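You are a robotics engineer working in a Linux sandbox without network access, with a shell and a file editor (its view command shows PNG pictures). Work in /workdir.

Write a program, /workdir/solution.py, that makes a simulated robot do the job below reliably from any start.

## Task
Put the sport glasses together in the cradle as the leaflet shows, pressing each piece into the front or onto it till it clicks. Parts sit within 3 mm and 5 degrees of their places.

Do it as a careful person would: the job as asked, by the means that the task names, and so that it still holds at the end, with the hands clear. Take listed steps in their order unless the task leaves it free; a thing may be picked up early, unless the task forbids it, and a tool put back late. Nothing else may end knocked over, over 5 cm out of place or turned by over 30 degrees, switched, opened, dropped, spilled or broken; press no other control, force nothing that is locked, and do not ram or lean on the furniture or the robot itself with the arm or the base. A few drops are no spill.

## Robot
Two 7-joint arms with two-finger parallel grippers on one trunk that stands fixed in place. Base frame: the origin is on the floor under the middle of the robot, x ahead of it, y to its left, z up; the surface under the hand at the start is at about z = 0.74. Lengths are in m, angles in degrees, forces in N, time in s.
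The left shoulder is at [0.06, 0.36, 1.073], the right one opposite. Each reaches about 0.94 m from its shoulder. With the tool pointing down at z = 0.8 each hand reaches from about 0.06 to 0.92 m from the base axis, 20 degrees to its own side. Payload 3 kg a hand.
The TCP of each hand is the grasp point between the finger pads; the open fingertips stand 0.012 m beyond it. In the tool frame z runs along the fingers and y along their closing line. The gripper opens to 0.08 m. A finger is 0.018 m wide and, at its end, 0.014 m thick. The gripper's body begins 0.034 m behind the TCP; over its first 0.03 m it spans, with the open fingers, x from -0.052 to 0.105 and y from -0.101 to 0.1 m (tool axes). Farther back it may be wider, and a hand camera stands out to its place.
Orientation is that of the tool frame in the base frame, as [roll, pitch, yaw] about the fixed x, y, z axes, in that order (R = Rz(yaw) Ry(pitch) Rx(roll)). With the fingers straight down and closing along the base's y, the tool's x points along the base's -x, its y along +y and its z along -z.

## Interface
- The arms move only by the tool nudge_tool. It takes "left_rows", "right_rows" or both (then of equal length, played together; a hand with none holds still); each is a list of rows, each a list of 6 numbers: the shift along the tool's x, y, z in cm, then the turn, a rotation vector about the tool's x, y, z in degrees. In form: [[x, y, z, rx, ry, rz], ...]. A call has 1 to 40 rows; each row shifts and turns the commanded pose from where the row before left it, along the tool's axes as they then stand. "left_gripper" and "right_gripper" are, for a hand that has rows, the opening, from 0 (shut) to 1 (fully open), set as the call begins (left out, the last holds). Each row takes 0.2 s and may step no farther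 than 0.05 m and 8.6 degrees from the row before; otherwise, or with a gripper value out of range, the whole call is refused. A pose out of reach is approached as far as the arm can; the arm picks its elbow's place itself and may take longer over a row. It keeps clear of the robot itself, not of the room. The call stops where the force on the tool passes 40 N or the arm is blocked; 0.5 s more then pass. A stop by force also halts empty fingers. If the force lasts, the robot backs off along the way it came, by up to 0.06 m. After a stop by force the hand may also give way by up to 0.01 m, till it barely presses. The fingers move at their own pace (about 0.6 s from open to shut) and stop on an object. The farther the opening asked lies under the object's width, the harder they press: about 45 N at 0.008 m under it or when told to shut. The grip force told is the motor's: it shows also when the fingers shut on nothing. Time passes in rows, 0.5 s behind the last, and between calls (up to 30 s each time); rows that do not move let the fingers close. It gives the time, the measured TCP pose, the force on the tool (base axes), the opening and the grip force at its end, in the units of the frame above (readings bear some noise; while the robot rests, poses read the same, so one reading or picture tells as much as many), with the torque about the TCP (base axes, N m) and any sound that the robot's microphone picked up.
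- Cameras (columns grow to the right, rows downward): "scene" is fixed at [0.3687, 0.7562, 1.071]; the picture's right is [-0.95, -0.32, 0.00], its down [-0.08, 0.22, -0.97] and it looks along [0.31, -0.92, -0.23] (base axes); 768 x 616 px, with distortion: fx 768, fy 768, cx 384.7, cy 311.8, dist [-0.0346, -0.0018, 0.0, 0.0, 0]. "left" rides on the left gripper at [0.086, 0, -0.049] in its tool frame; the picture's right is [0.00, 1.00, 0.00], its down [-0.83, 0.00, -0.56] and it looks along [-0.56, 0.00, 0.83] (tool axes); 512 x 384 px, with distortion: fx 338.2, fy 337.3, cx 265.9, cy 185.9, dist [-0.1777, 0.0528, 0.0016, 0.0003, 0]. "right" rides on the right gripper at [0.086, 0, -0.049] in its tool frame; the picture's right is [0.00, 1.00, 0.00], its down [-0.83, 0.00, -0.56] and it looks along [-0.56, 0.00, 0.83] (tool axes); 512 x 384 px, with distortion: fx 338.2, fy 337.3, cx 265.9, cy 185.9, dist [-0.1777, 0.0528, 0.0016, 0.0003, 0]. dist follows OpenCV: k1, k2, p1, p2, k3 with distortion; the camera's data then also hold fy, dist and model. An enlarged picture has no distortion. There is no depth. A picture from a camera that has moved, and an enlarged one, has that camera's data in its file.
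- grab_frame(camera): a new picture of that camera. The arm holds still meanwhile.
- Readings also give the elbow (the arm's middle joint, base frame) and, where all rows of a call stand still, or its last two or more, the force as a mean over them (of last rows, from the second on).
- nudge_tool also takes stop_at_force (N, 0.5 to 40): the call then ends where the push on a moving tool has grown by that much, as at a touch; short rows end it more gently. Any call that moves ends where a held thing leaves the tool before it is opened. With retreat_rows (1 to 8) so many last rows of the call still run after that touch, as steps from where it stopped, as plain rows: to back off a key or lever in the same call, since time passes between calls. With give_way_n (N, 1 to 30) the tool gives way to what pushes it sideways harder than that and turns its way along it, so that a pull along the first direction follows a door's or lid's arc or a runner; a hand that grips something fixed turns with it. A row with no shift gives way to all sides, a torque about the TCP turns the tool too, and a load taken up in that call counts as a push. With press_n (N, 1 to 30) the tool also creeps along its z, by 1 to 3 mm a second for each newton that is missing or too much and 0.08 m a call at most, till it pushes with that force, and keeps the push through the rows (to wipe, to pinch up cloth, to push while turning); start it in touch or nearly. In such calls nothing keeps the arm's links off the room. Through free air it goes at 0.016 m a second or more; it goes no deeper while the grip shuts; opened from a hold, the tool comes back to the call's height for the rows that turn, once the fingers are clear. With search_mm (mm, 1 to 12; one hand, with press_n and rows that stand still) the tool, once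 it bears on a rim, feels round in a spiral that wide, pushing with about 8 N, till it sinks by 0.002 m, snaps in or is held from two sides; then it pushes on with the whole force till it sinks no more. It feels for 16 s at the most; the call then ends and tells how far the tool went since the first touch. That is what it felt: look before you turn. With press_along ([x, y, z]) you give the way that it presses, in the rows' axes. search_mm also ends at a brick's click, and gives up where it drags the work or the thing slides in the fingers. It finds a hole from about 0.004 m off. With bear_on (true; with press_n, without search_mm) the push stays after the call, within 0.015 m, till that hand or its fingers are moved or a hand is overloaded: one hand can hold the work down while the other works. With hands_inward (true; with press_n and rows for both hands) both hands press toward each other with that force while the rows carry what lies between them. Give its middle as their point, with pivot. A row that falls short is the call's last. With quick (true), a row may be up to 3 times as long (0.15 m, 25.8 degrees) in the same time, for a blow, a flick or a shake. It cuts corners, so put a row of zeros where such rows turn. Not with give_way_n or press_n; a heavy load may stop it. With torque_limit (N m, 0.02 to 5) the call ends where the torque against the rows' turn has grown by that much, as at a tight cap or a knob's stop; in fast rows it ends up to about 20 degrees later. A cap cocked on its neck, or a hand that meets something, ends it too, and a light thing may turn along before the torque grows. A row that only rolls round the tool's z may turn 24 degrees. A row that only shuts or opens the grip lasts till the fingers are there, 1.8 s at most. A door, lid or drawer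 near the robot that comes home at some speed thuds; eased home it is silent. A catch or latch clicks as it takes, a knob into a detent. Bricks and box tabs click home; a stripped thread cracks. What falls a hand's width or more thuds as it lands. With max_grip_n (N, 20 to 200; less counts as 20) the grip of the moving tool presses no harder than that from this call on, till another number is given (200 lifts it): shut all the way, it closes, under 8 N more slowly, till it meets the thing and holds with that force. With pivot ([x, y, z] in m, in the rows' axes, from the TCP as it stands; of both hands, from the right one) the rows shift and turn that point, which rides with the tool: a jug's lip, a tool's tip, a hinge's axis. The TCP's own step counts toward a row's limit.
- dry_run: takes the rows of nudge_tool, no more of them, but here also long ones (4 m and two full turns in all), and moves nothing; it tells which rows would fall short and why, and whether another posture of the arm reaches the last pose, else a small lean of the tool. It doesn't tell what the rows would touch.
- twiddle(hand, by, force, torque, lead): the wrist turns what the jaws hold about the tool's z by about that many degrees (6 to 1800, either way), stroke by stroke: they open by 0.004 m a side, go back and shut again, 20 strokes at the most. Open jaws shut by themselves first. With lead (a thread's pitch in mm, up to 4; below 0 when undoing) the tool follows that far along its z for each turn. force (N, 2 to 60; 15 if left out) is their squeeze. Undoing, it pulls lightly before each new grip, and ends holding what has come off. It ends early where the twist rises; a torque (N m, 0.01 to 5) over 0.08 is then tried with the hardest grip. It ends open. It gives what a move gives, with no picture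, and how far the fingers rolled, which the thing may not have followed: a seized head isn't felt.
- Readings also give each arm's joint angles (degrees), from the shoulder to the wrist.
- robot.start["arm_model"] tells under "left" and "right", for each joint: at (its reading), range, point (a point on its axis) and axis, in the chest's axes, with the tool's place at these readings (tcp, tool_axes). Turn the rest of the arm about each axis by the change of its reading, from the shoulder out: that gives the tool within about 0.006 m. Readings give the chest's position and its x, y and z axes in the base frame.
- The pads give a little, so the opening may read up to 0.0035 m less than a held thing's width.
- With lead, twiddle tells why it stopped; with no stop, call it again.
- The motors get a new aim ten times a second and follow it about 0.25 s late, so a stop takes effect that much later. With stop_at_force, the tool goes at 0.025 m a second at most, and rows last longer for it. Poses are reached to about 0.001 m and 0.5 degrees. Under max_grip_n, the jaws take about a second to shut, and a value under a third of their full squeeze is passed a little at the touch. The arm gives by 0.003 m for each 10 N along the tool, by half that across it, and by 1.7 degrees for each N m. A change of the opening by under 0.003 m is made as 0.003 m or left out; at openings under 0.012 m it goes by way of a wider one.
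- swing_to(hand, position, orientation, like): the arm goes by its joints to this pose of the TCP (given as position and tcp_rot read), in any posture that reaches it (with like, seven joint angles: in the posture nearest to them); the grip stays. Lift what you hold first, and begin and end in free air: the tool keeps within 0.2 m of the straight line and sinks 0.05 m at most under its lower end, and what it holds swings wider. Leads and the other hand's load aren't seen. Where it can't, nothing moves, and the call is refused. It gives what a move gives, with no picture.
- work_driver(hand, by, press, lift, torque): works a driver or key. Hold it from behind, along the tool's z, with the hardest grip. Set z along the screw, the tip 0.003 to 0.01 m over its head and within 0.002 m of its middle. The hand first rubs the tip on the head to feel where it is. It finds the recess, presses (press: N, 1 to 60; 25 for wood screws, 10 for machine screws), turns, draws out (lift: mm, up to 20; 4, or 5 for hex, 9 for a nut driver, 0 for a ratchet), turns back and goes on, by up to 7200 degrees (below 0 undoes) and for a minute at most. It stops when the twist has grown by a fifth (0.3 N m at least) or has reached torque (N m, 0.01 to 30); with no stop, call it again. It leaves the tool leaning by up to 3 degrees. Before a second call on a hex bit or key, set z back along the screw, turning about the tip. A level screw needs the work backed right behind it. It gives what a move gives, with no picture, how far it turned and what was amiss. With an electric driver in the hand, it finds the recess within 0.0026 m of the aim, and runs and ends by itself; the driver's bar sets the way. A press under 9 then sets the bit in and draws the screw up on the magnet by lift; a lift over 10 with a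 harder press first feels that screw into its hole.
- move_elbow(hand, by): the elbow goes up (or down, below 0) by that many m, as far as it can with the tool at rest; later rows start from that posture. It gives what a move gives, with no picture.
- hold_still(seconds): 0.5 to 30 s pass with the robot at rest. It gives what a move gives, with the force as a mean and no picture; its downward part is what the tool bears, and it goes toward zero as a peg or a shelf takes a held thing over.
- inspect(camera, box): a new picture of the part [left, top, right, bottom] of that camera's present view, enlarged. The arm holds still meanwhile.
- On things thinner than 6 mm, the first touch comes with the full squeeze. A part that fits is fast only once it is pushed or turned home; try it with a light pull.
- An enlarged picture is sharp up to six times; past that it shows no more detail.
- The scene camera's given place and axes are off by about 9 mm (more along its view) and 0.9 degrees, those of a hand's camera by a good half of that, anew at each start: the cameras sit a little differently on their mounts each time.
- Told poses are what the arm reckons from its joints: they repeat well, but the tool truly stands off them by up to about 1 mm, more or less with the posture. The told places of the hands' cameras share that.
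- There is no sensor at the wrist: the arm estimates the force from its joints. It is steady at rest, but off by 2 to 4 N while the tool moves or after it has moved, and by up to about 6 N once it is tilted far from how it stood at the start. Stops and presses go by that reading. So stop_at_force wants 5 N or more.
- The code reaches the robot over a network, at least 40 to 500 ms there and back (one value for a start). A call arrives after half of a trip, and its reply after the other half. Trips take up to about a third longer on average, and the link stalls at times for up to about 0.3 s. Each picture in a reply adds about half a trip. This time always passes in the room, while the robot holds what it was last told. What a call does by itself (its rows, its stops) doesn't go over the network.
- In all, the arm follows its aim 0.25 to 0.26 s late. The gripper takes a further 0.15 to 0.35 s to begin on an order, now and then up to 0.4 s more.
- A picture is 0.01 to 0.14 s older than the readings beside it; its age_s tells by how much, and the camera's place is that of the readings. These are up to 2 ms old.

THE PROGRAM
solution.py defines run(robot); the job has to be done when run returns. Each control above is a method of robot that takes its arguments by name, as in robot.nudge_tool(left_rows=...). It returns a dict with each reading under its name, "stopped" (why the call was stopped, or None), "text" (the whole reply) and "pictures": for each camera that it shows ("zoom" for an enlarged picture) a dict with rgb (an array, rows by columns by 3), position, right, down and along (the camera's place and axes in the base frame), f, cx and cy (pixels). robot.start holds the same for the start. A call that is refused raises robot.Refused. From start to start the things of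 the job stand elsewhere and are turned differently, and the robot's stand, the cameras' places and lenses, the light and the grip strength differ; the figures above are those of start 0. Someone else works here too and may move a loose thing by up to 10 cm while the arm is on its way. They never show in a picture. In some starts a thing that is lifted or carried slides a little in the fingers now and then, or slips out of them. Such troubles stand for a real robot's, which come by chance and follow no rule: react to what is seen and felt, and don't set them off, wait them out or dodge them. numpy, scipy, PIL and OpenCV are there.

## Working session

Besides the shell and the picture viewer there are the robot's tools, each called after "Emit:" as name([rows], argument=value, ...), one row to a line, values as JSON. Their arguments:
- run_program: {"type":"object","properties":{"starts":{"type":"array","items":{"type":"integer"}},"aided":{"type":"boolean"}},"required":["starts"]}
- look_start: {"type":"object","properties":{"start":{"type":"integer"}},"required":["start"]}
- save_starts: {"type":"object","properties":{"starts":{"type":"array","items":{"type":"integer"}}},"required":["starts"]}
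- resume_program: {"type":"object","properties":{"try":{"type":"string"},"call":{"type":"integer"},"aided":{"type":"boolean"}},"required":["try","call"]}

Start 0 reads:
time_s: 0.0
left_position: [0.5383, 0.1971, 1.001]
left_tcp_rot: [-180.0, 0.0, -179.9]
left_wrist_force: [0.0, 0.0, 0.0]
left_torque: [0.0, 0.0, 0.0]
left_width: 0.0799
left_finger_force: 0.1
left_joint angles: [13.9, -2.2, 4.9, 132.3, 0.2, 49.9, 18.7]
left_elbow: [0.1258, 0.336, 1.3921]
right_position: [0.6198, -0.2504, 0.9895]
right_tcp_rot: [180.0, 0.0, -179.9]
right_wrist_force: [0.0, 0.0, 0.0]
right_torque: [0.0, 0.0, 0.0]
right_width: 0.0799
right_finger_force: 0.0
right_joint angles: [6.3, 9.1, 4.9, 119.6, -0.9, 51.4, 11.6]
right_elbow: [0.19, -0.3391, 1.372]
chest position: [-0.0, 0.0001, 1.073]
chest axes: [[1.0, 0.0003, 0.0], [-0.0003, 1.0, 0.0], [0.0, 0.0, 1.0]]
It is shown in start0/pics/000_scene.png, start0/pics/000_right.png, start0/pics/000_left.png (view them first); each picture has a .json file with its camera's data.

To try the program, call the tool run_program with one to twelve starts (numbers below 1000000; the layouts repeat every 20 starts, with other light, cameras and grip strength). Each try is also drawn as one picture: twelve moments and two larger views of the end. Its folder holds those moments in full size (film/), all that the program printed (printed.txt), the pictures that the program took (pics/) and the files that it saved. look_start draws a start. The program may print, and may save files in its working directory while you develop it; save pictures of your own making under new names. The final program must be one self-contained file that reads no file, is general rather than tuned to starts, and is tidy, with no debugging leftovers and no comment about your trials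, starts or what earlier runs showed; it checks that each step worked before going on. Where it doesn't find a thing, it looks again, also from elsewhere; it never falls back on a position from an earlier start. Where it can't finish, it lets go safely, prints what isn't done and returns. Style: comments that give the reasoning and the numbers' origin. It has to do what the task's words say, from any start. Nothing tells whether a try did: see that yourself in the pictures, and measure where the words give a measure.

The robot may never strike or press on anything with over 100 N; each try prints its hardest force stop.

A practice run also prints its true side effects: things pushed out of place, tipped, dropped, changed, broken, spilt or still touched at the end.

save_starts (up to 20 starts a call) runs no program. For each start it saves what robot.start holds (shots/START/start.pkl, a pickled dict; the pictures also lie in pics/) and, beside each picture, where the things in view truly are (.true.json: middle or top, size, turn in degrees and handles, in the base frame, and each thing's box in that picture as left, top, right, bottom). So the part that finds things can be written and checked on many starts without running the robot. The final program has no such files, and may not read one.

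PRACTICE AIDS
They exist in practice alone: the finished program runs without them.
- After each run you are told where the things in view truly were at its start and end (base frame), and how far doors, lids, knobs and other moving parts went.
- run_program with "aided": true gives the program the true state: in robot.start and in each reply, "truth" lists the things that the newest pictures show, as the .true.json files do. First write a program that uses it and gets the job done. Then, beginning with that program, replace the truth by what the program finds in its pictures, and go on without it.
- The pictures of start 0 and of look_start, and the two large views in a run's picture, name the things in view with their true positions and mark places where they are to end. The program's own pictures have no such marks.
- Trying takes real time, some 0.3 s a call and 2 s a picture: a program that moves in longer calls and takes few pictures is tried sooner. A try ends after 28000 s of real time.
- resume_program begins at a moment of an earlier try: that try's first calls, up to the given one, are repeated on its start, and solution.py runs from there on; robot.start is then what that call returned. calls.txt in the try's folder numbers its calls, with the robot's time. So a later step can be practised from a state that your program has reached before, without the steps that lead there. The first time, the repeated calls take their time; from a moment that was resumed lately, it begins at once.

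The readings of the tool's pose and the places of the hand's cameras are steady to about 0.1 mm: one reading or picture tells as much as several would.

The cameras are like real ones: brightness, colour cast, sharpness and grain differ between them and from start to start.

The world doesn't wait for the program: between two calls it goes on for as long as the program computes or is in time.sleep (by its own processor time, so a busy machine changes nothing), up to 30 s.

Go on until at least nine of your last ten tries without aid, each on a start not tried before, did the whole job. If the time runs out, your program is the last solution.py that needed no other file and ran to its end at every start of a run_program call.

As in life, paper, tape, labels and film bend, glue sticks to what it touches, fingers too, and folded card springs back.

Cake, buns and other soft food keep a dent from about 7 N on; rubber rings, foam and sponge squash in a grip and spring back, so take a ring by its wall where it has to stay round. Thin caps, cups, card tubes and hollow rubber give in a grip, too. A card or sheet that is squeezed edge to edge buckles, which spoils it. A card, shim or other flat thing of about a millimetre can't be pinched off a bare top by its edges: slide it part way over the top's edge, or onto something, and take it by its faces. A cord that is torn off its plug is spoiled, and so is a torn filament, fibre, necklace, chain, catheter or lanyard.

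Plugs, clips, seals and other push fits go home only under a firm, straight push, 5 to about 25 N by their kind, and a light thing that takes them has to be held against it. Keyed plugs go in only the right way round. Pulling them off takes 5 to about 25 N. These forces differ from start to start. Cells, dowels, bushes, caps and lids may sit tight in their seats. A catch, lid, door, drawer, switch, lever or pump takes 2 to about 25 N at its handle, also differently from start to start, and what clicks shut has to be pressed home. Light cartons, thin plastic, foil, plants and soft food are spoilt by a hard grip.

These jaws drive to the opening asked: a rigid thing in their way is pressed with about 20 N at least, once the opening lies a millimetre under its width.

```bash
cd /workdir; ls -laR . | head -50; cat start0/pics/*.json
```

```text
.:
total 16
drwxr-xr-x  4 agent agent 4096 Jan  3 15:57 .
drwxr-xr-x 22 root  root  4096 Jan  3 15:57 ..
drwxr-xr-x  2 agent agent 4096 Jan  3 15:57 pics
drwxr-xr-x  3 agent agent 4096 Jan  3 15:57 start0

./pics:
total 8
drwxr-xr-x 2 agent agent 4096 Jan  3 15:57 .
drwxr-xr-x 4 agent agent 4096 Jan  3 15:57 ..

./start0:
total 12
drwxr-xr-x 3 agent agent 4096 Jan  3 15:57 .
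drwxr-xr-x 4 agent agent 4096 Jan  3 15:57 ..
drwxr-xr-x 2 agent agent 4096 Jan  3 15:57 pics

./start0/pics:
total 1212
drwxr-xr-x 2 agent agent   4096 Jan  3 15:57 .
drwxr-xr-x 3 agent agent   4096 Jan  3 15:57 ..
-rw-r--r-- 1 agent agent    273 Jan  1  1970 000_left.json
-rw-r--r-- 1 agent agent 295348 Jan  1  1970 000_left.png
-rw-r--r-- 1 agent agent    272 Jan  1  1970 000_right.json
-rw-r--r-- 1 agent agent 296650 Jan  1  1970 000_right.png
-rw-r--r-- 1 agent agent    270 Jan  1  1970 000_scene.json
-rw-r--r-- 1 agent agent 618839 Jan  1  1970 000_scene.png
{"position": [0.4527, 0.1972, 1.0506], "right": [-0.0004, 1.0, 0.0004], "down": [0.8275, 0.0001, 0.5614], "along": [0.5614, 0.0005, -0.8275], "f": 338.2, "cx": 265.9, "cy": 185.9, "fy": 337.3, "dist": [-0.1777, 0.0528, 0.0016, 0.0003, 0], "model": "radial", "age_s": 0.039}{"position": [0.5337, -0.2503, 1.0378], "right": [-0.0017, 1.0, 0.0003], "down": [0.828, 0.0012, 0.5606], "along": [0.5606, 0.0012, -0.828], "f": 338.2, "cx": 265.9, "cy": 185.9, "fy": 337.3, "dist": [-0.1777, 0.0528, 0.0016, 0.0003, 0], "model": "radial", "age_s": 0.053}{"position": [0.3687, 0.7562, 1.071], "right": [-0.9468, -0.3218, 0.0], "down": [-0.0756, 0.2224, -0.972], "along": [0.3128, -0.9203, -0.2349], "f": 768.0, "cx": 384.7, "cy": 311.8, "fy": 768.0, "dist": [-0.0346, -0.0018, 0.0, 0.0, 0], "model": "radial", "age_s": 0.039}
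```

View /workdir/start0/pics/000_scene.png

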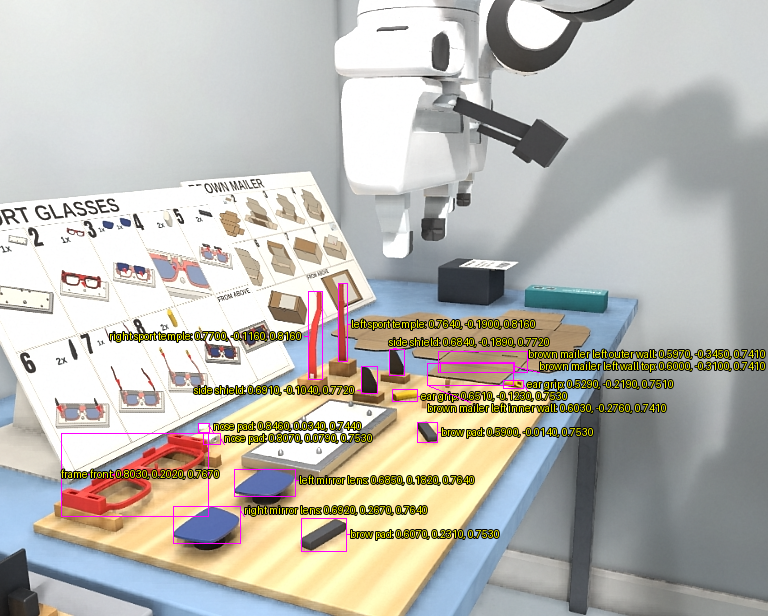

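View /workdir/start0/pics/000_right.png

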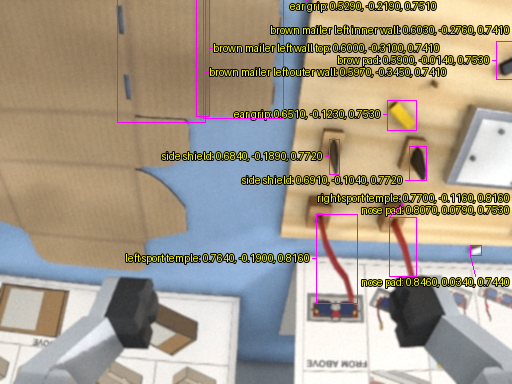

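View /workdir/start0/pics/000_left.png

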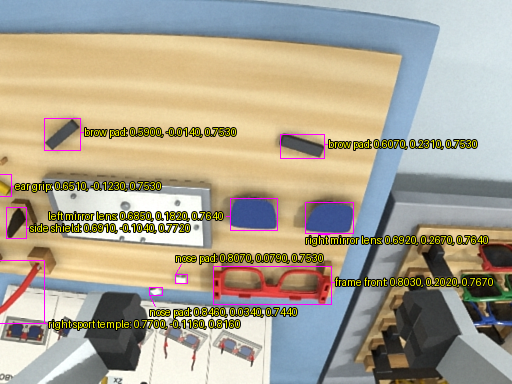

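Emit:
save_starts(starts=[0,1,2,3,4,5,6,7,8,9,10,11,12,13,14,15,16,17,18,19])

```text
shots/0: start.pkl, pics/000_scene.true.json, pics/000_right.true.json, pics/000_left.true.json
shots/1: start.pkl, pics/000_scene.true.json, pics/000_right.true.json, pics/000_left.true.json
shots/2: start.pkl, pics/000_scene.true.json, pics/000_right.true.json, pics/000_left.true.json
shots/3: start.pkl, pics/000_scene.true.json, pics/000_right.true.json, pics/000_left.true.json
shots/4: start.pkl, pics/000_scene.true.json, pics/000_right.true.json, pics/000_left.true.json
shots/5: start.pkl, pics/000_scene.true.json, pics/000_right.true.json, pics/000_left.true.json
shots/6: start.pkl, pics/000_scene.true.json, pics/000_right.true.json, pics/000_left.true.json
shots/7: start.pkl, pics/000_scene.true.json, pics/000_right.true.json, pics/000_left.true.json
shots/8: start.pkl, pics/000_scene.true.json, pics/000_right.true.json, pics/000_left.true.json
shots/9: start.pkl, pics/000_scene.true.json, pics/000_right.true.json, pics/000_left.true.json
shots/10: start.pkl, pics/000_scene.true.json, pics/000_right.true.json, pics/000_left.true.json
shots/11: start.pkl, pics/000_scene.true.json, pics/000_right.true.json, pics/000_left.true.json
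shots/12: start.pkl, pics/000_scene.true.json, pics/000_right.true.json, pics/000_left.true.json
shots/13: start.pkl, pics/000_scene.true.json, pics/000_right.true.json, pics/000_left.true.json
shots/14: start.pkl, pics/000_scene.true.json, pics/000_right.true.json, pics/000_left.true.json
shots/15: start.pkl, pics/000_scene.true.json, pics/000_right.true.json, pics/000_left.true.json
shots/16: start.pkl, pics/000_scene.true.json, pics/000_right.true.json, pics/000_left.true.json
shots/17: start.pkl, pics/000_scene.true.json, pics/000_right.true.json, pics/000_left.true.json
shots/18: start.pkl, pics/000_scene.true.json, pics/000_right.true.json, pics/000_left.true.json
shots/19: start.pkl, pics/000_scene.true.json, pics/000_right.true.json, pics/000_left.true.json
```

Emit:
look_start(start=1)

```text
time_s: 0.0
left_position: [0.5731, 0.2874, 1.0201]
left_tcp_rot: [180.0, -0.1, -180.0]
left_wrist_force: [0.0, 0.0, 0.0]
left_torque: [0.0, 0.0, 0.0]
left_width: 0.08
left_finger_force: 0.1
left_joint angles: [5.7, -1.6, 2.4, 128.4, 0.1, 53.2, 8.0]
left_elbow: [0.1331, 0.3489, 1.391]
right_position: [0.4846, -0.2102, 1.064]
right_tcp_rot: [180.0, 0.0, 180.0]
right_wrist_force: [0.0, 0.0, 0.0]
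right_torque: [0.0, 0.0, 0.0]
right_width: 0.08
right_finger_force: 0.1
right_joint angles: [9.9, -16.4, 9.1, 137.4, 3.0, 58.9, 17.1]
right_elbow: [0.047, -0.3488, 1.399]
chest position: [0.0001, -0.0001, 1.0731]
chest axes: [[1.0, -0.0004, 0.0], [0.0004, 1.0, 0.0], [0.0, 0.0, 1.0]]
pictures: runs/002_start1/pics/000_scene.png, runs/002_start1/pics/000_right.png, runs/002_start1/pics/000_left.png
```

```bash
cd /workdir; ls . runs shots/0 shots/0/pics; cat shots/0/pics/000_scene.true.json | python3 -m json.tool | head -150; nproc; free -g; python3 -c "import numpy, scipy, cv2, PIL; print(numpy.__version__, scipy.__version__, cv2.__version__, PIL.__version__)"; pip list 2>/dev/null
```

```text
.:
pics
runs
shots
start0

runs:
002_start1

shots/0:
pics
start.pkl

shots/0/pics:
000_left.json
000_left.png
000_left.true.json
000_right.json
000_right.png
000_right.true.json
000_scene.json
000_scene.png
000_scene.true.json
{
    "time_s": 0.0,
    "things": [
        {
            "name": "frame front",
            "centre": [
                0.803,
                0.202,
                0.767
            ],
            "size": [
                0.15,
                0.055,
                0.013
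            ],
            "yaw": -95.0,
            "tilt": 0,
            "foot_top_z": [
                0.761,
                0.774
            ],
            "box": [
                61,
                433,
                208,
                516
            ]
        },
        {
            "name": "left mirror lens",
            "centre": [
                0.685,
                0.182,
                0.764
            ],
            "size": [
                0.052,
                0.041,
                0.002
            ],
            "yaw": -95.0,
            "tilt": 0,
            "foot_top_z": [
                0.763,
                0.765
            ],
            "box": [
                234,
                469,
                295,
                496
            ]
        },
        {
            "name": "nose pad",
            "centre": [
                0.807,
                0.079,
                0.753
            ],
            "size": [
                0.007,
                0.015,
                0.011
            ],
            "yaw": 4.0,
            "tilt": 90,
            "foot_top_z": [
                0.749,
                0.756
            ],
            "box": [
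                203,
                433,
                220,
                444
            ]
        },
        {
            "name": "brow pad",
            "centre": [
                0.59,
                -0.014,
                0.753
            ],
            "size": [
                0.044,
                0.008,
                0.011
            ],
            "yaw": 122.0,
            "tilt": 90,
            "foot_top_z": [
                0.749,
                0.757
            ],
            "box": [
                417,
                422,
                437,
                442
            ]
        },
        {
            "name": "side shield",
            "centre": [
                0.684,
                -0.189,
                0.772
            ],
            "size": [
                0.003,
                0.021,
                0.041
            ],
            "yaw": -95.0,
            "tilt": 0,
            "foot_top_z": [
                0.751,
                0.792
            ],
            "box": [
                389,
                349,
                404,
                375
            ]
        },
        {
            "name": "left sport temple",
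            "centre": [
                0.764,
                -0.19,
                0.816
            ],
            "size": [
                0.012,
                0.015,
                0.13
            ],
            "yaw": -95.0,
            "tilt": 3,
            "foot_top_z": [
                0.751,
                0.881
            ],
            "box": [
                338,
                283,
                347,
2
               total        used        free      shared  buff/cache   available
Mem:               3           0           3           0           0           3
Swap:              0           0           0
2.3.5 1.16.1 4.12.0 12.3.0
```

View /workdir/runs/002_start1/pics/000_scene.png

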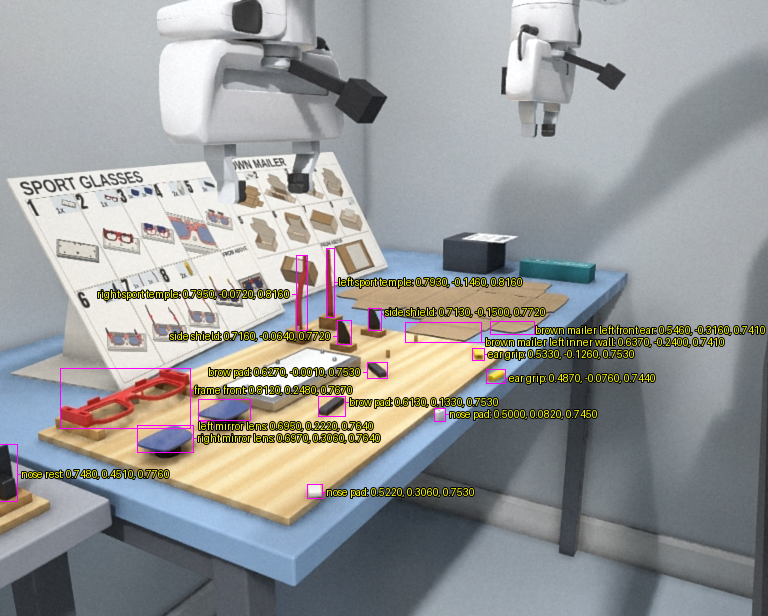

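```bash
cd /workdir; cat > /tmp/t.py <<'E'
import json,sys
for s in map(int,sys.argv[1:]):
    seen={}
    for c in ['scene','left','right']:
        d=json.load(open(f'shots/{s}/pics/000_{c}.true.json'))
        for k in d:
            if k not in('time_s','things'): print(k,d[k])
        for t in d['things']:
            t=dict(t); t.pop('box',None)
            seen.setdefault(json.dumps(t),[]).append(c[0])
    print('---',s)
    for k in sorted(seen): print(k.replace('"',''),seen[k])
E
python3 /tmp/t.py 0 1 2 3; python3 -c "
import pickle
d=pickle.load(open('shots/0/start.pkl','rb'))
for k,v in d.items():
    if k=='pictures':
        for c in v: print(c,{a:(b if a!='rgb' else b.shape) for a,b in v[c].items()})
    else: print(k,v)
"
```

```text
--- 0
{name: brow pad, centre: [0.59, -0.014, 0.753], size: [0.044, 0.008, 0.011], yaw: 122.0, tilt: 90, foot_top_z: [0.749, 0.757]} ['s', 'l', 'r']
{name: brow pad, centre: [0.607, 0.231, 0.753], size: [0.044, 0.008, 0.011], yaw: -109.0, tilt: 90, foot_top_z: [0.749, 0.757]} ['s', 'l', 'r']
{name: brown mailer left inner wall, centre: [0.603, -0.276, 0.741], handles: [[0.605, -0.253, 0.741]], moves: turns, axis: [1.0, -0.08, 0.0], pivot: [0.6, -0.307, 0.741], now: 0.0, shut_open: [90.0, 0.0]} ['s', 'l', 'r']
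{name: brown mailer left outer wall, centre: [0.597, -0.345, 0.741], moves: turns, axis: [1.0, -0.08, 0.0], pivot: [0.595, -0.376, 0.741], now: -0.0, shut_open: [90.0, 0.0]} ['s', 'l', 'r']
{name: brown mailer left wall top, centre: [0.6, -0.31, 0.741], moves: turns, axis: [1.0, -0.08, 0.0], pivot: [0.6, -0.314, 0.741], now: 0.0, shut_open: [90.0, 0.0]} ['s', 'l', 'r']
{name: ear grip, centre: [0.529, -0.219, 0.751], size: [0.008, 0.012, 0.03], yaw: -95.0, tilt: 110, foot_top_z: [0.74, 0.762]} ['s', 'l', 'r']
{name: ear grip, centre: [0.651, -0.123, 0.753], size: [0.008, 0.012, 0.03], yaw: -94.0, tilt: 90, foot_top_z: [0.749, 0.757]} ['s', 'l', 'r']
{name: frame front, centre: [0.803, 0.202, 0.767], size: [0.15, 0.055, 0.013], yaw: -95.0, tilt: 0, foot_top_z: [0.761, 0.774]} ['s', 'l', 'r']
{name: left mirror lens, centre: [0.685, 0.182, 0.764], size: [0.052, 0.041, 0.002], yaw: -95.0, tilt: 0, foot_top_z: [0.763, 0.765]} ['s', 'l', 'r']
{name: left sport temple, centre: [0.764, -0.19, 0.816], size: [0.012, 0.015, 0.13], yaw: -95.0, tilt: 3, foot_top_z: [0.751, 0.881]} ['s', 'l', 'r']
{name: nose pad, centre: [0.807, 0.079, 0.753], size: [0.007, 0.015, 0.011], yaw: 4.0, tilt: 90, foot_top_z: [0.749, 0.756]} ['s', 'l', 'r']
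{name: nose pad, centre: [0.846, 0.034, 0.744], size: [0.007, 0.015, 0.011], yaw: -35.0, tilt: 90, foot_top_z: [0.74, 0.747]} ['s', 'l', 'r']
{name: right mirror lens, centre: [0.692, 0.267, 0.764], size: [0.052, 0.041, 0.002], yaw: -95.0, tilt: 0, foot_top_z: [0.763, 0.765]} ['s', 'l', 'r']
{name: right sport temple, centre: [0.77, -0.116, 0.816], size: [0.012, 0.015, 0.13], yaw: -95.0, tilt: 3, foot_top_z: [0.751, 0.881]} ['s', 'l', 'r']
{name: side shield, centre: [0.684, -0.189, 0.772], size: [0.003, 0.021, 0.041], yaw: -95.0, tilt: 0, foot_top_z: [0.751, 0.792]} ['s', 'l', 'r']
{name: side shield, centre: [0.691, -0.104, 0.772], size: [0.003, 0.021, 0.041], yaw: -95.0, tilt: 0, foot_top_z: [0.751, 0.792]} ['s', 'l', 'r']
--- 1
{name: brow pad, centre: [0.613, 0.133, 0.753], size: [0.044, 0.008, 0.011], yaw: 94.0, tilt: 90, foot_top_z: [0.749, 0.757]} ['s', 'l', 'r']
{name: brow pad, centre: [0.627, -0.001, 0.753], size: [0.044, 0.008, 0.011], yaw: -39.0, tilt: 90, foot_top_z: [0.749, 0.757]} ['s', 'l', 'r']
{name: brown mailer left front ear, centre: [0.546, -0.316, 0.741], handles: [[0.55, -0.295, 0.741]], moves: turns, axis: [1.0, -0.03, 0.0], pivot: [0.543, -0.342, 0.741], now: -0.0, shut_open: [90.0, 0.0]} ['s', 'l', 'r']
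{name: brown mailer left inner wall, centre: [0.637, -0.24, 0.741], handles: [[0.638, -0.217, 0.741]], moves: turns, axis: [1.0, -0.03, 0.0], pivot: [0.636, -0.271, 0.741], now: 0.0, shut_open: [90.0, 0.0]} ['s', 'l', 'r']
{name: ear grip, centre: [0.487, -0.076, 0.744], size: [0.008, 0.012, 0.03], yaw: -102.0, tilt: 90, foot_top_z: [0.74, 0.748]} ['s', 'l', 'r']
{name: ear grip, centre: [0.533, -0.126, 0.753], size: [0.008, 0.012, 0.03], yaw: 82.0, tilt: 90, foot_top_z: [0.749, 0.757]} ['s', 'l', 'r']
{name: frame front, centre: [0.812, 0.248, 0.767], size: [0.15, 0.055, 0.013], yaw: -92.0, tilt: 0, foot_top_z: [0.761, 0.774]} ['s', 'l', 'r']
{name: left mirror lens, centre: [0.695, 0.222, 0.764], size: [0.052, 0.041, 0.002], yaw: -92.0, tilt: 0, foot_top_z: [0.763, 0.765]} ['s', 'l', 'r']
{name: left sport temple, centre: [0.793, -0.146, 0.816], size: [0.012, 0.015, 0.13], yaw: -92.0, tilt: 3, foot_top_z: [0.751, 0.881]} ['s', 'l', 'r']
{name: nose pad, centre: [0.5, 0.082, 0.745], size: [0.007, 0.015, 0.011], yaw: 161.0, tilt: 180, foot_top_z: [0.74, 0.751]} ['s', 'l', 'r']
{name: nose pad, centre: [0.522, 0.306, 0.753], size: [0.007, 0.015, 0.011], yaw: -151.0, tilt: 90, foot_top_z: [0.749, 0.756]} ['s', 'l', 'r']
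{name: nose rest, centre: [0.748, 0.451, 0.776], size: [0.028, 0.02, 0.049], yaw: -92.0, tilt: 0, foot_top_z: [0.751, 0.8]} ['s', 'l', 'r']
{name: right mirror lens, centre: [0.697, 0.306, 0.764], size: [0.052, 0.041, 0.002], yaw: -92.0, tilt: 0, foot_top_z: [0.763, 0.765]} ['s', 'l', 'r']
{name: right sport temple, centre: [0.795, -0.072, 0.816], size: [0.012, 0.015, 0.13], yaw: -92.0, tilt: 3, foot_top_z: [0.751, 0.881]} ['s', 'l', 'r']
{name: side shield, centre: [0.713, -0.15, 0.772], size: [0.003, 0.021, 0.041], yaw: -92.0, tilt: 0, foot_top_z: [0.751, 0.792]} ['s', 'l', 'r']
{name: side shield, centre: [0.716, -0.064, 0.772], size: [0.003, 0.021, 0.041], yaw: -92.0, tilt: 0, foot_top_z: [0.751, 0.792]} ['s', 'l', 'r']
--- 2
{name: brow pad, centre: [0.481, 0.0, 0.753], size: [0.044, 0.008, 0.011], yaw: -81.0, tilt: 90, foot_top_z: [0.749, 0.757]} ['s', 'l', 'r']
{name: brow pad, centre: [0.482, -0.112, 0.753], size: [0.044, 0.008, 0.011], yaw: 178.0, tilt: 90, foot_top_z: [0.749, 0.757]} ['s', 'l', 'r']
{name: brown mailer left inner wall, centre: [0.575, -0.287, 0.741], handles: [[0.578, -0.264, 0.741]], moves: turns, axis: [0.99, -0.12, 0.0], pivot: [0.571, -0.318, 0.741], now: 0.0, shut_open: [90.0, 0.0]} ['s', 'l', 'r']
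{name: brown mailer left outer wall, centre: [0.567, -0.356, 0.741], moves: turns, axis: [0.99, -0.12, 0.0], pivot: [0.563, -0.387, 0.741], now: -0.0, shut_open: [90.0, 0.0]} ['s', 'l', 'r']
{name: brown mailer left wall top, centre: [0.571, -0.321, 0.741], moves: turns, axis: [0.99, -0.12, 0.0], pivot: [0.57, -0.325, 0.741], now: 0.0, shut_open: [90.0, 0.0]} ['s', 'l', 'r']
{name: ear grip, centre: [0.571, -0.136, 0.753], size: [0.008, 0.012, 0.03], yaw: -128.0, tilt: 90, foot_top_z: [0.749, 0.757]} ['s', 'l', 'r']
{name: ear grip, centre: [0.781, -0.156, 0.753], size: [0.008, 0.012, 0.03], yaw: 75.0, tilt: 90, foot_top_z: [0.749, 0.757]} ['s', 'l', 'r']
{name: frame front, centre: [0.791, 0.183, 0.767], size: [0.15, 0.055, 0.013], yaw: -97.0, tilt: 0, foot_top_z: [0.761, 0.774]} ['s', 'l', 'r']
{name: left mirror lens, centre: [0.673, 0.168, 0.764], size: [0.052, 0.041, 0.002], yaw: -97.0, tilt: 0, foot_top_z: [0.763, 0.765]} ['s', 'l', 'r']
{name: left sport temple, centre: [0.738, -0.207, 0.816], size: [0.012, 0.015, 0.13], yaw: -97.0, tilt: 3, foot_top_z: [0.751, 0.881]} ['s', 'l', 'r']
{name: nose pad, centre: [0.549, -0.048, 0.753], size: [0.007, 0.015, 0.011], yaw: -24.0, tilt: 90, foot_top_z: [0.749, 0.756]} ['s', 'l', 'r']
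{name: nose pad, centre: [0.699, 0.205, 0.753], size: [0.007, 0.015, 0.011], yaw: 21.0, tilt: 90, foot_top_z: [0.749, 0.756]} ['s', 'l', 'r']
{name: right mirror lens, centre: [0.683, 0.252, 0.764], size: [0.052, 0.041, 0.002], yaw: -97.0, tilt: 0, foot_top_z: [0.763, 0.765]} ['s', 'l', 'r']
{name: right sport temple, centre: [0.747, -0.133, 0.816], size: [0.012, 0.015, 0.13], yaw: -97.0, tilt: 3, foot_top_z: [0.751, 0.881]} ['s', 'l', 'r']
{name: side shield, centre: [0.659, -0.204, 0.772], size: [0.003, 0.021, 0.041], yaw: -97.0, tilt: 0, foot_top_z: [0.751, 0.792]} ['s', 'l', 'r']
{name: side shield, centre: [0.669, -0.118, 0.772], size: [0.003, 0.021, 0.041], yaw: -97.0, tilt: 0, foot_top_z: [0.751, 0.792]} ['s', 'l', 'r']
--- 3
{name: brow pad, centre: [0.462, -0.011, 0.753], size: [0.044, 0.008, 0.011], yaw: -68.0, tilt: 90, foot_top_z: [0.749, 0.757]} ['s', 'l', 'r']
{name: brow pad, centre: [0.696, -0.118, 0.753], size: [0.044, 0.008, 0.011], yaw: -64.0, tilt: 90, foot_top_z: [0.749, 0.757]} ['s', 'l', 'r']
{name: brown mailer left inner wall, centre: [0.502, -0.333, 0.741], handles: [[0.504, -0.31, 0.741]], moves: turns, axis: [1.0, -0.06, 0.0], pivot: [0.5, -0.364, 0.741], now: 0.0, shut_open: [90.0, 0.0]} ['s', 'l', 'r']
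{name: brown mailer left outer wall, centre: [0.498, -0.402, 0.741], moves: turns, axis: [1.0, -0.06, 0.0], pivot: [0.496, -0.434, 0.741], now: -0.0, shut_open: [90.0, 0.0]} ['s', 'l', 'r']
{name: brown mailer left wall top, centre: [0.5, -0.367, 0.741], moves: turns, axis: [1.0, -0.06, 0.0], pivot: [0.5, -0.371, 0.741], now: 0.0, shut_open: [90.0, 0.0]} ['s', 'l', 'r']
{name: ear grip, centre: [0.405, -0.098, 0.753], size: [0.008, 0.012, 0.03], yaw: -53.0, tilt: 90, foot_top_z: [0.749, 0.757]} ['s', 'l', 'r']
{name: ear grip, centre: [0.639, -0.333, 0.744], size: [0.008, 0.012, 0.03], yaw: 71.0, tilt: 90, foot_top_z: [0.74, 0.748]} ['s', 'l', 'r']
{name: frame front, centre: [0.691, 0.15, 0.767], size: [0.15, 0.055, 0.013], yaw: -93.0, tilt: 0, foot_top_z: [0.761, 0.774]} ['s', 'l', 'r']
{name: left mirror lens, centre: [0.573, 0.127, 0.764], size: [0.052, 0.041, 0.002], yaw: -93.0, tilt: 0, foot_top_z: [0.763, 0.765]} ['s', 'l', 'r']
{name: left sport temple, centre: [0.661, -0.244, 0.816], size: [0.012, 0.015, 0.13], yaw: -93.0, tilt: 3, foot_top_z: [0.751, 0.881]} ['s', 'l', 'r']
{name: nose pad, centre: [0.502, -0.067, 0.753], size: [0.007, 0.015, 0.011], yaw: -35.0, tilt: 90, foot_top_z: [0.749, 0.756]} ['s', 'l', 'r']
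{name: nose pad, centre: [0.639, 0.255, 0.744], size: [0.007, 0.015, 0.011], yaw: -121.0, tilt: 90, foot_top_z: [0.74, 0.747]} ['s', 'l', 'r']
{name: right mirror lens, centre: [0.578, 0.212, 0.764], size: [0.052, 0.041, 0.002], yaw: -93.0, tilt: 0, foot_top_z: [0.763, 0.765]} ['s', 'l', 'r']
{name: right sport temple, centre: [0.665, -0.169, 0.816], size: [0.012, 0.015, 0.13], yaw: -93.0, tilt: 3, foot_top_z: [0.751, 0.881]} ['s', 'l', 'r']
{name: side shield, centre: [0.581, -0.245, 0.772], size: [0.003, 0.021, 0.041], yaw: -93.0, tilt: 0, foot_top_z: [0.751, 0.792]} ['s', 'l', 'r']
{name: side shield, centre: [0.586, -0.159, 0.772], size: [0.003, 0.021, 0.041], yaw: -93.0, tilt: 0, foot_top_z: [0.751, 0.792]} ['s', 'l', 'r']
stopped None
text time_s: 0.0
left_position: [0.5383, 0.1971, 1.001]
left_tcp_rot: [-180.0, 0.0, -179.9]
left_wrist_force: [0.0, 0.0, 0.0]
left_torque: [0.0, 0.0, 0.0]
left_width: 0.0799
left_finger_force: 0.1
left_joint angles: [13.9, -2.2, 4.9, 132.3, 0.2, 49.9, 18.7]
left_elbow: [0.1258, 0.336, 1.3921]
right_position: [0.6198, -0.2504, 0.9895]
right_tcp_rot: [180.0, 0.0, -179.9]
right_wrist_force: [0.0, 0.0, 0.0]
right_torque: [0.0, 0.0, 0.0]
right_width: 0.0799
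right_finger_force: 0.0
right_joint angles: [6.3, 9.1, 4.9, 119.6, -0.9, 51.4, 11.6]
right_elbow: [0.19, -0.3391, 1.372]
chest position: [-0.0, 0.0001, 1.073]
chest axes: [[1.0, 0.0003, 0.0], [-0.0003, 1.0, 0.0], [0.0, 0.0, 1.0]]
time_s 0.0
left_position [0.5383, 0.1971, 1.001]
left_tcp_rot [-180.0, 0.0, -179.9]
left_wrist_force [0.0, 0.0, 0.0]
left_torque [0.0, 0.0, 0.0]
left_width 0.0799
left_finger_force 0.1
left_joint angles [13.9, -2.2, 4.9, 132.3, 0.2, 49.9, 18.7]
left_elbow [0.1258, 0.336, 1.3921]
right_position [0.6198, -0.2504, 0.9895]
right_tcp_rot [180.0, 0.0, -179.9]
right_wrist_force [0.0, 0.0, 0.0]
right_torque [0.0, 0.0, 0.0]
right_width 0.0799
right_finger_force 0.0
right_joint angles [6.3, 9.1, 4.9, 119.6, -0.9, 51.4, 11.6]
right_elbow [0.19, -0.3391, 1.372]
chest position [-0.0, 0.0001, 1.073]
chest axes [[1.0, 0.0003, 0.0], [-0.0003, 1.0, 0.0], [0.0, 0.0, 1.0]]
scene {'position': array([0.3687, 0.7562, 1.071 ]), 'right': array([-0.9468, -0.3218,  0.    ]), 'down': array([-0.0756,  0.2224, -0.972 ]), 'along': array([ 0.3128, -0.9203, -0.2349]), 'f': 768.0, 'cx': 384.7, 'cy': 311.8, 'fy': 768.0, 'dist': array([-0.0346, -0.0018,  0.    ,  0.    ,  0.    ]), 'model': 'radial', 'age_s': 0.039, 'rgb': (616, 768, 3)}
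right {'position': array([ 0.5337, -0.2503,  1.0378]), 'right': array([-1.7e-03,  1.0e+00,  3.0e-04]), 'down': array([0.828 , 0.0012, 0.5606]), 'along': array([ 0.5606,  0.0012, -0.828 ]), 'f': 338.2, 'cx': 265.9, 'cy': 185.9, 'fy': 337.3, 'dist': array([-0.1777,  0.0528,  0.0016,  0.0003,  0.    ]), 'model': 'radial', 'age_s': 0.053, 'rgb': (384, 512, 3)}
left {'position': array([0.4527, 0.1972, 1.0506]), 'right': array([-4.e-04,  1.e+00,  4.e-04]), 'down': array([8.275e-01, 1.000e-04, 5.614e-01]), 'along': array([ 5.614e-01,  5.000e-04, -8.275e-01]), 'f': 338.2, 'cx': 265.9, 'cy': 185.9, 'fy': 337.3, 'dist': array([-0.1777,  0.0528,  0.0016,  0.0003,  0.    ]), 'model': 'radial', 'age_s': 0.039, 'rgb': (384, 512, 3)}
arm_model {'left': {'at': [13.91, -2.22, 4.91, 132.27, 0.24, 49.94, 18.69], 'range': [[-164.0, 164.0], [-99.0, 99.0], [-164.0, 164.0], [6.0, 174.0], [-164.0, 164.0], [-33.0, 179.0], [-209.0, 119.0]], 'point': [[0.06, 0.36, 0.0], [0.06, 0.36, 0.0], [0.0481, 0.3629, 0.3158], [0.1262, 0.3363, 0.3189], [0.4548, 0.225, 0.135], [0.4548, 0.225, 0.135], [0.5382, 0.1969, 0.028]], 'axis': [[0.0, 0.0, -1.0], [0.2404, 0.9707, 0.0], [0.0375, -0.0093, -0.9993], [0.3224, 0.9466, 0.0033], [-0.7252, 0.2448, 0.6435], [0.3198, 0.9475, 0.0001], [0.0, -0.0001, 1.0]], 'slides': [False, False, False, False, False, False, False], 'tcp': [0.5382, 0.1969, -0.072], 'tool_axes': [[-1.0, -0.0006, 0.0], [-0.0006, 1.0, 0.0001], [0.0, 0.0001, -1.0]]}, 'right': {'at': [6.32, 9.08, 4.86, 119.6, -0.95, 51.39, 11.63], 'range': [[-164.0, 164.0], [-99.0, 99.0], [-164.0, 164.0], [6.0, 174.0], [-164.0, 164.0], [-33.0, 179.0], [-209.0, 119.0]], 'point': [[0.06, -0.36, 0.0], [0.06, -0.36, 0.0], [0.1096, -0.3545, 0.312], [0.1895, -0.3386, 0.2991], [0.5339, -0.2685, 0.1237], [0.5339, -0.2685, 0.1237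], [0.6199, -0.2506, 0.0166]], 'axis': [[0.0, 0.0, 1.0], [-0.1101, 0.9939, 0.0], [0.1569, 0.0174, 0.9875], [-0.1929, 0.9811, 0.0134], [0.7647, 0.1588, -0.6245], [-0.203, 0.9792, 0.0005], [-0.0007, 0.0003, -1.0]], 'slides': [False, False, False, False, False, False, False], 'tcp': [0.6199, -0.2506, -0.0834], 'tool_axes': [[-1.0, -0.0014, 0.0007], [-0.0014, 1.0, 0.0003], [-0.0007, 0.0003, -1.0]]}}
```

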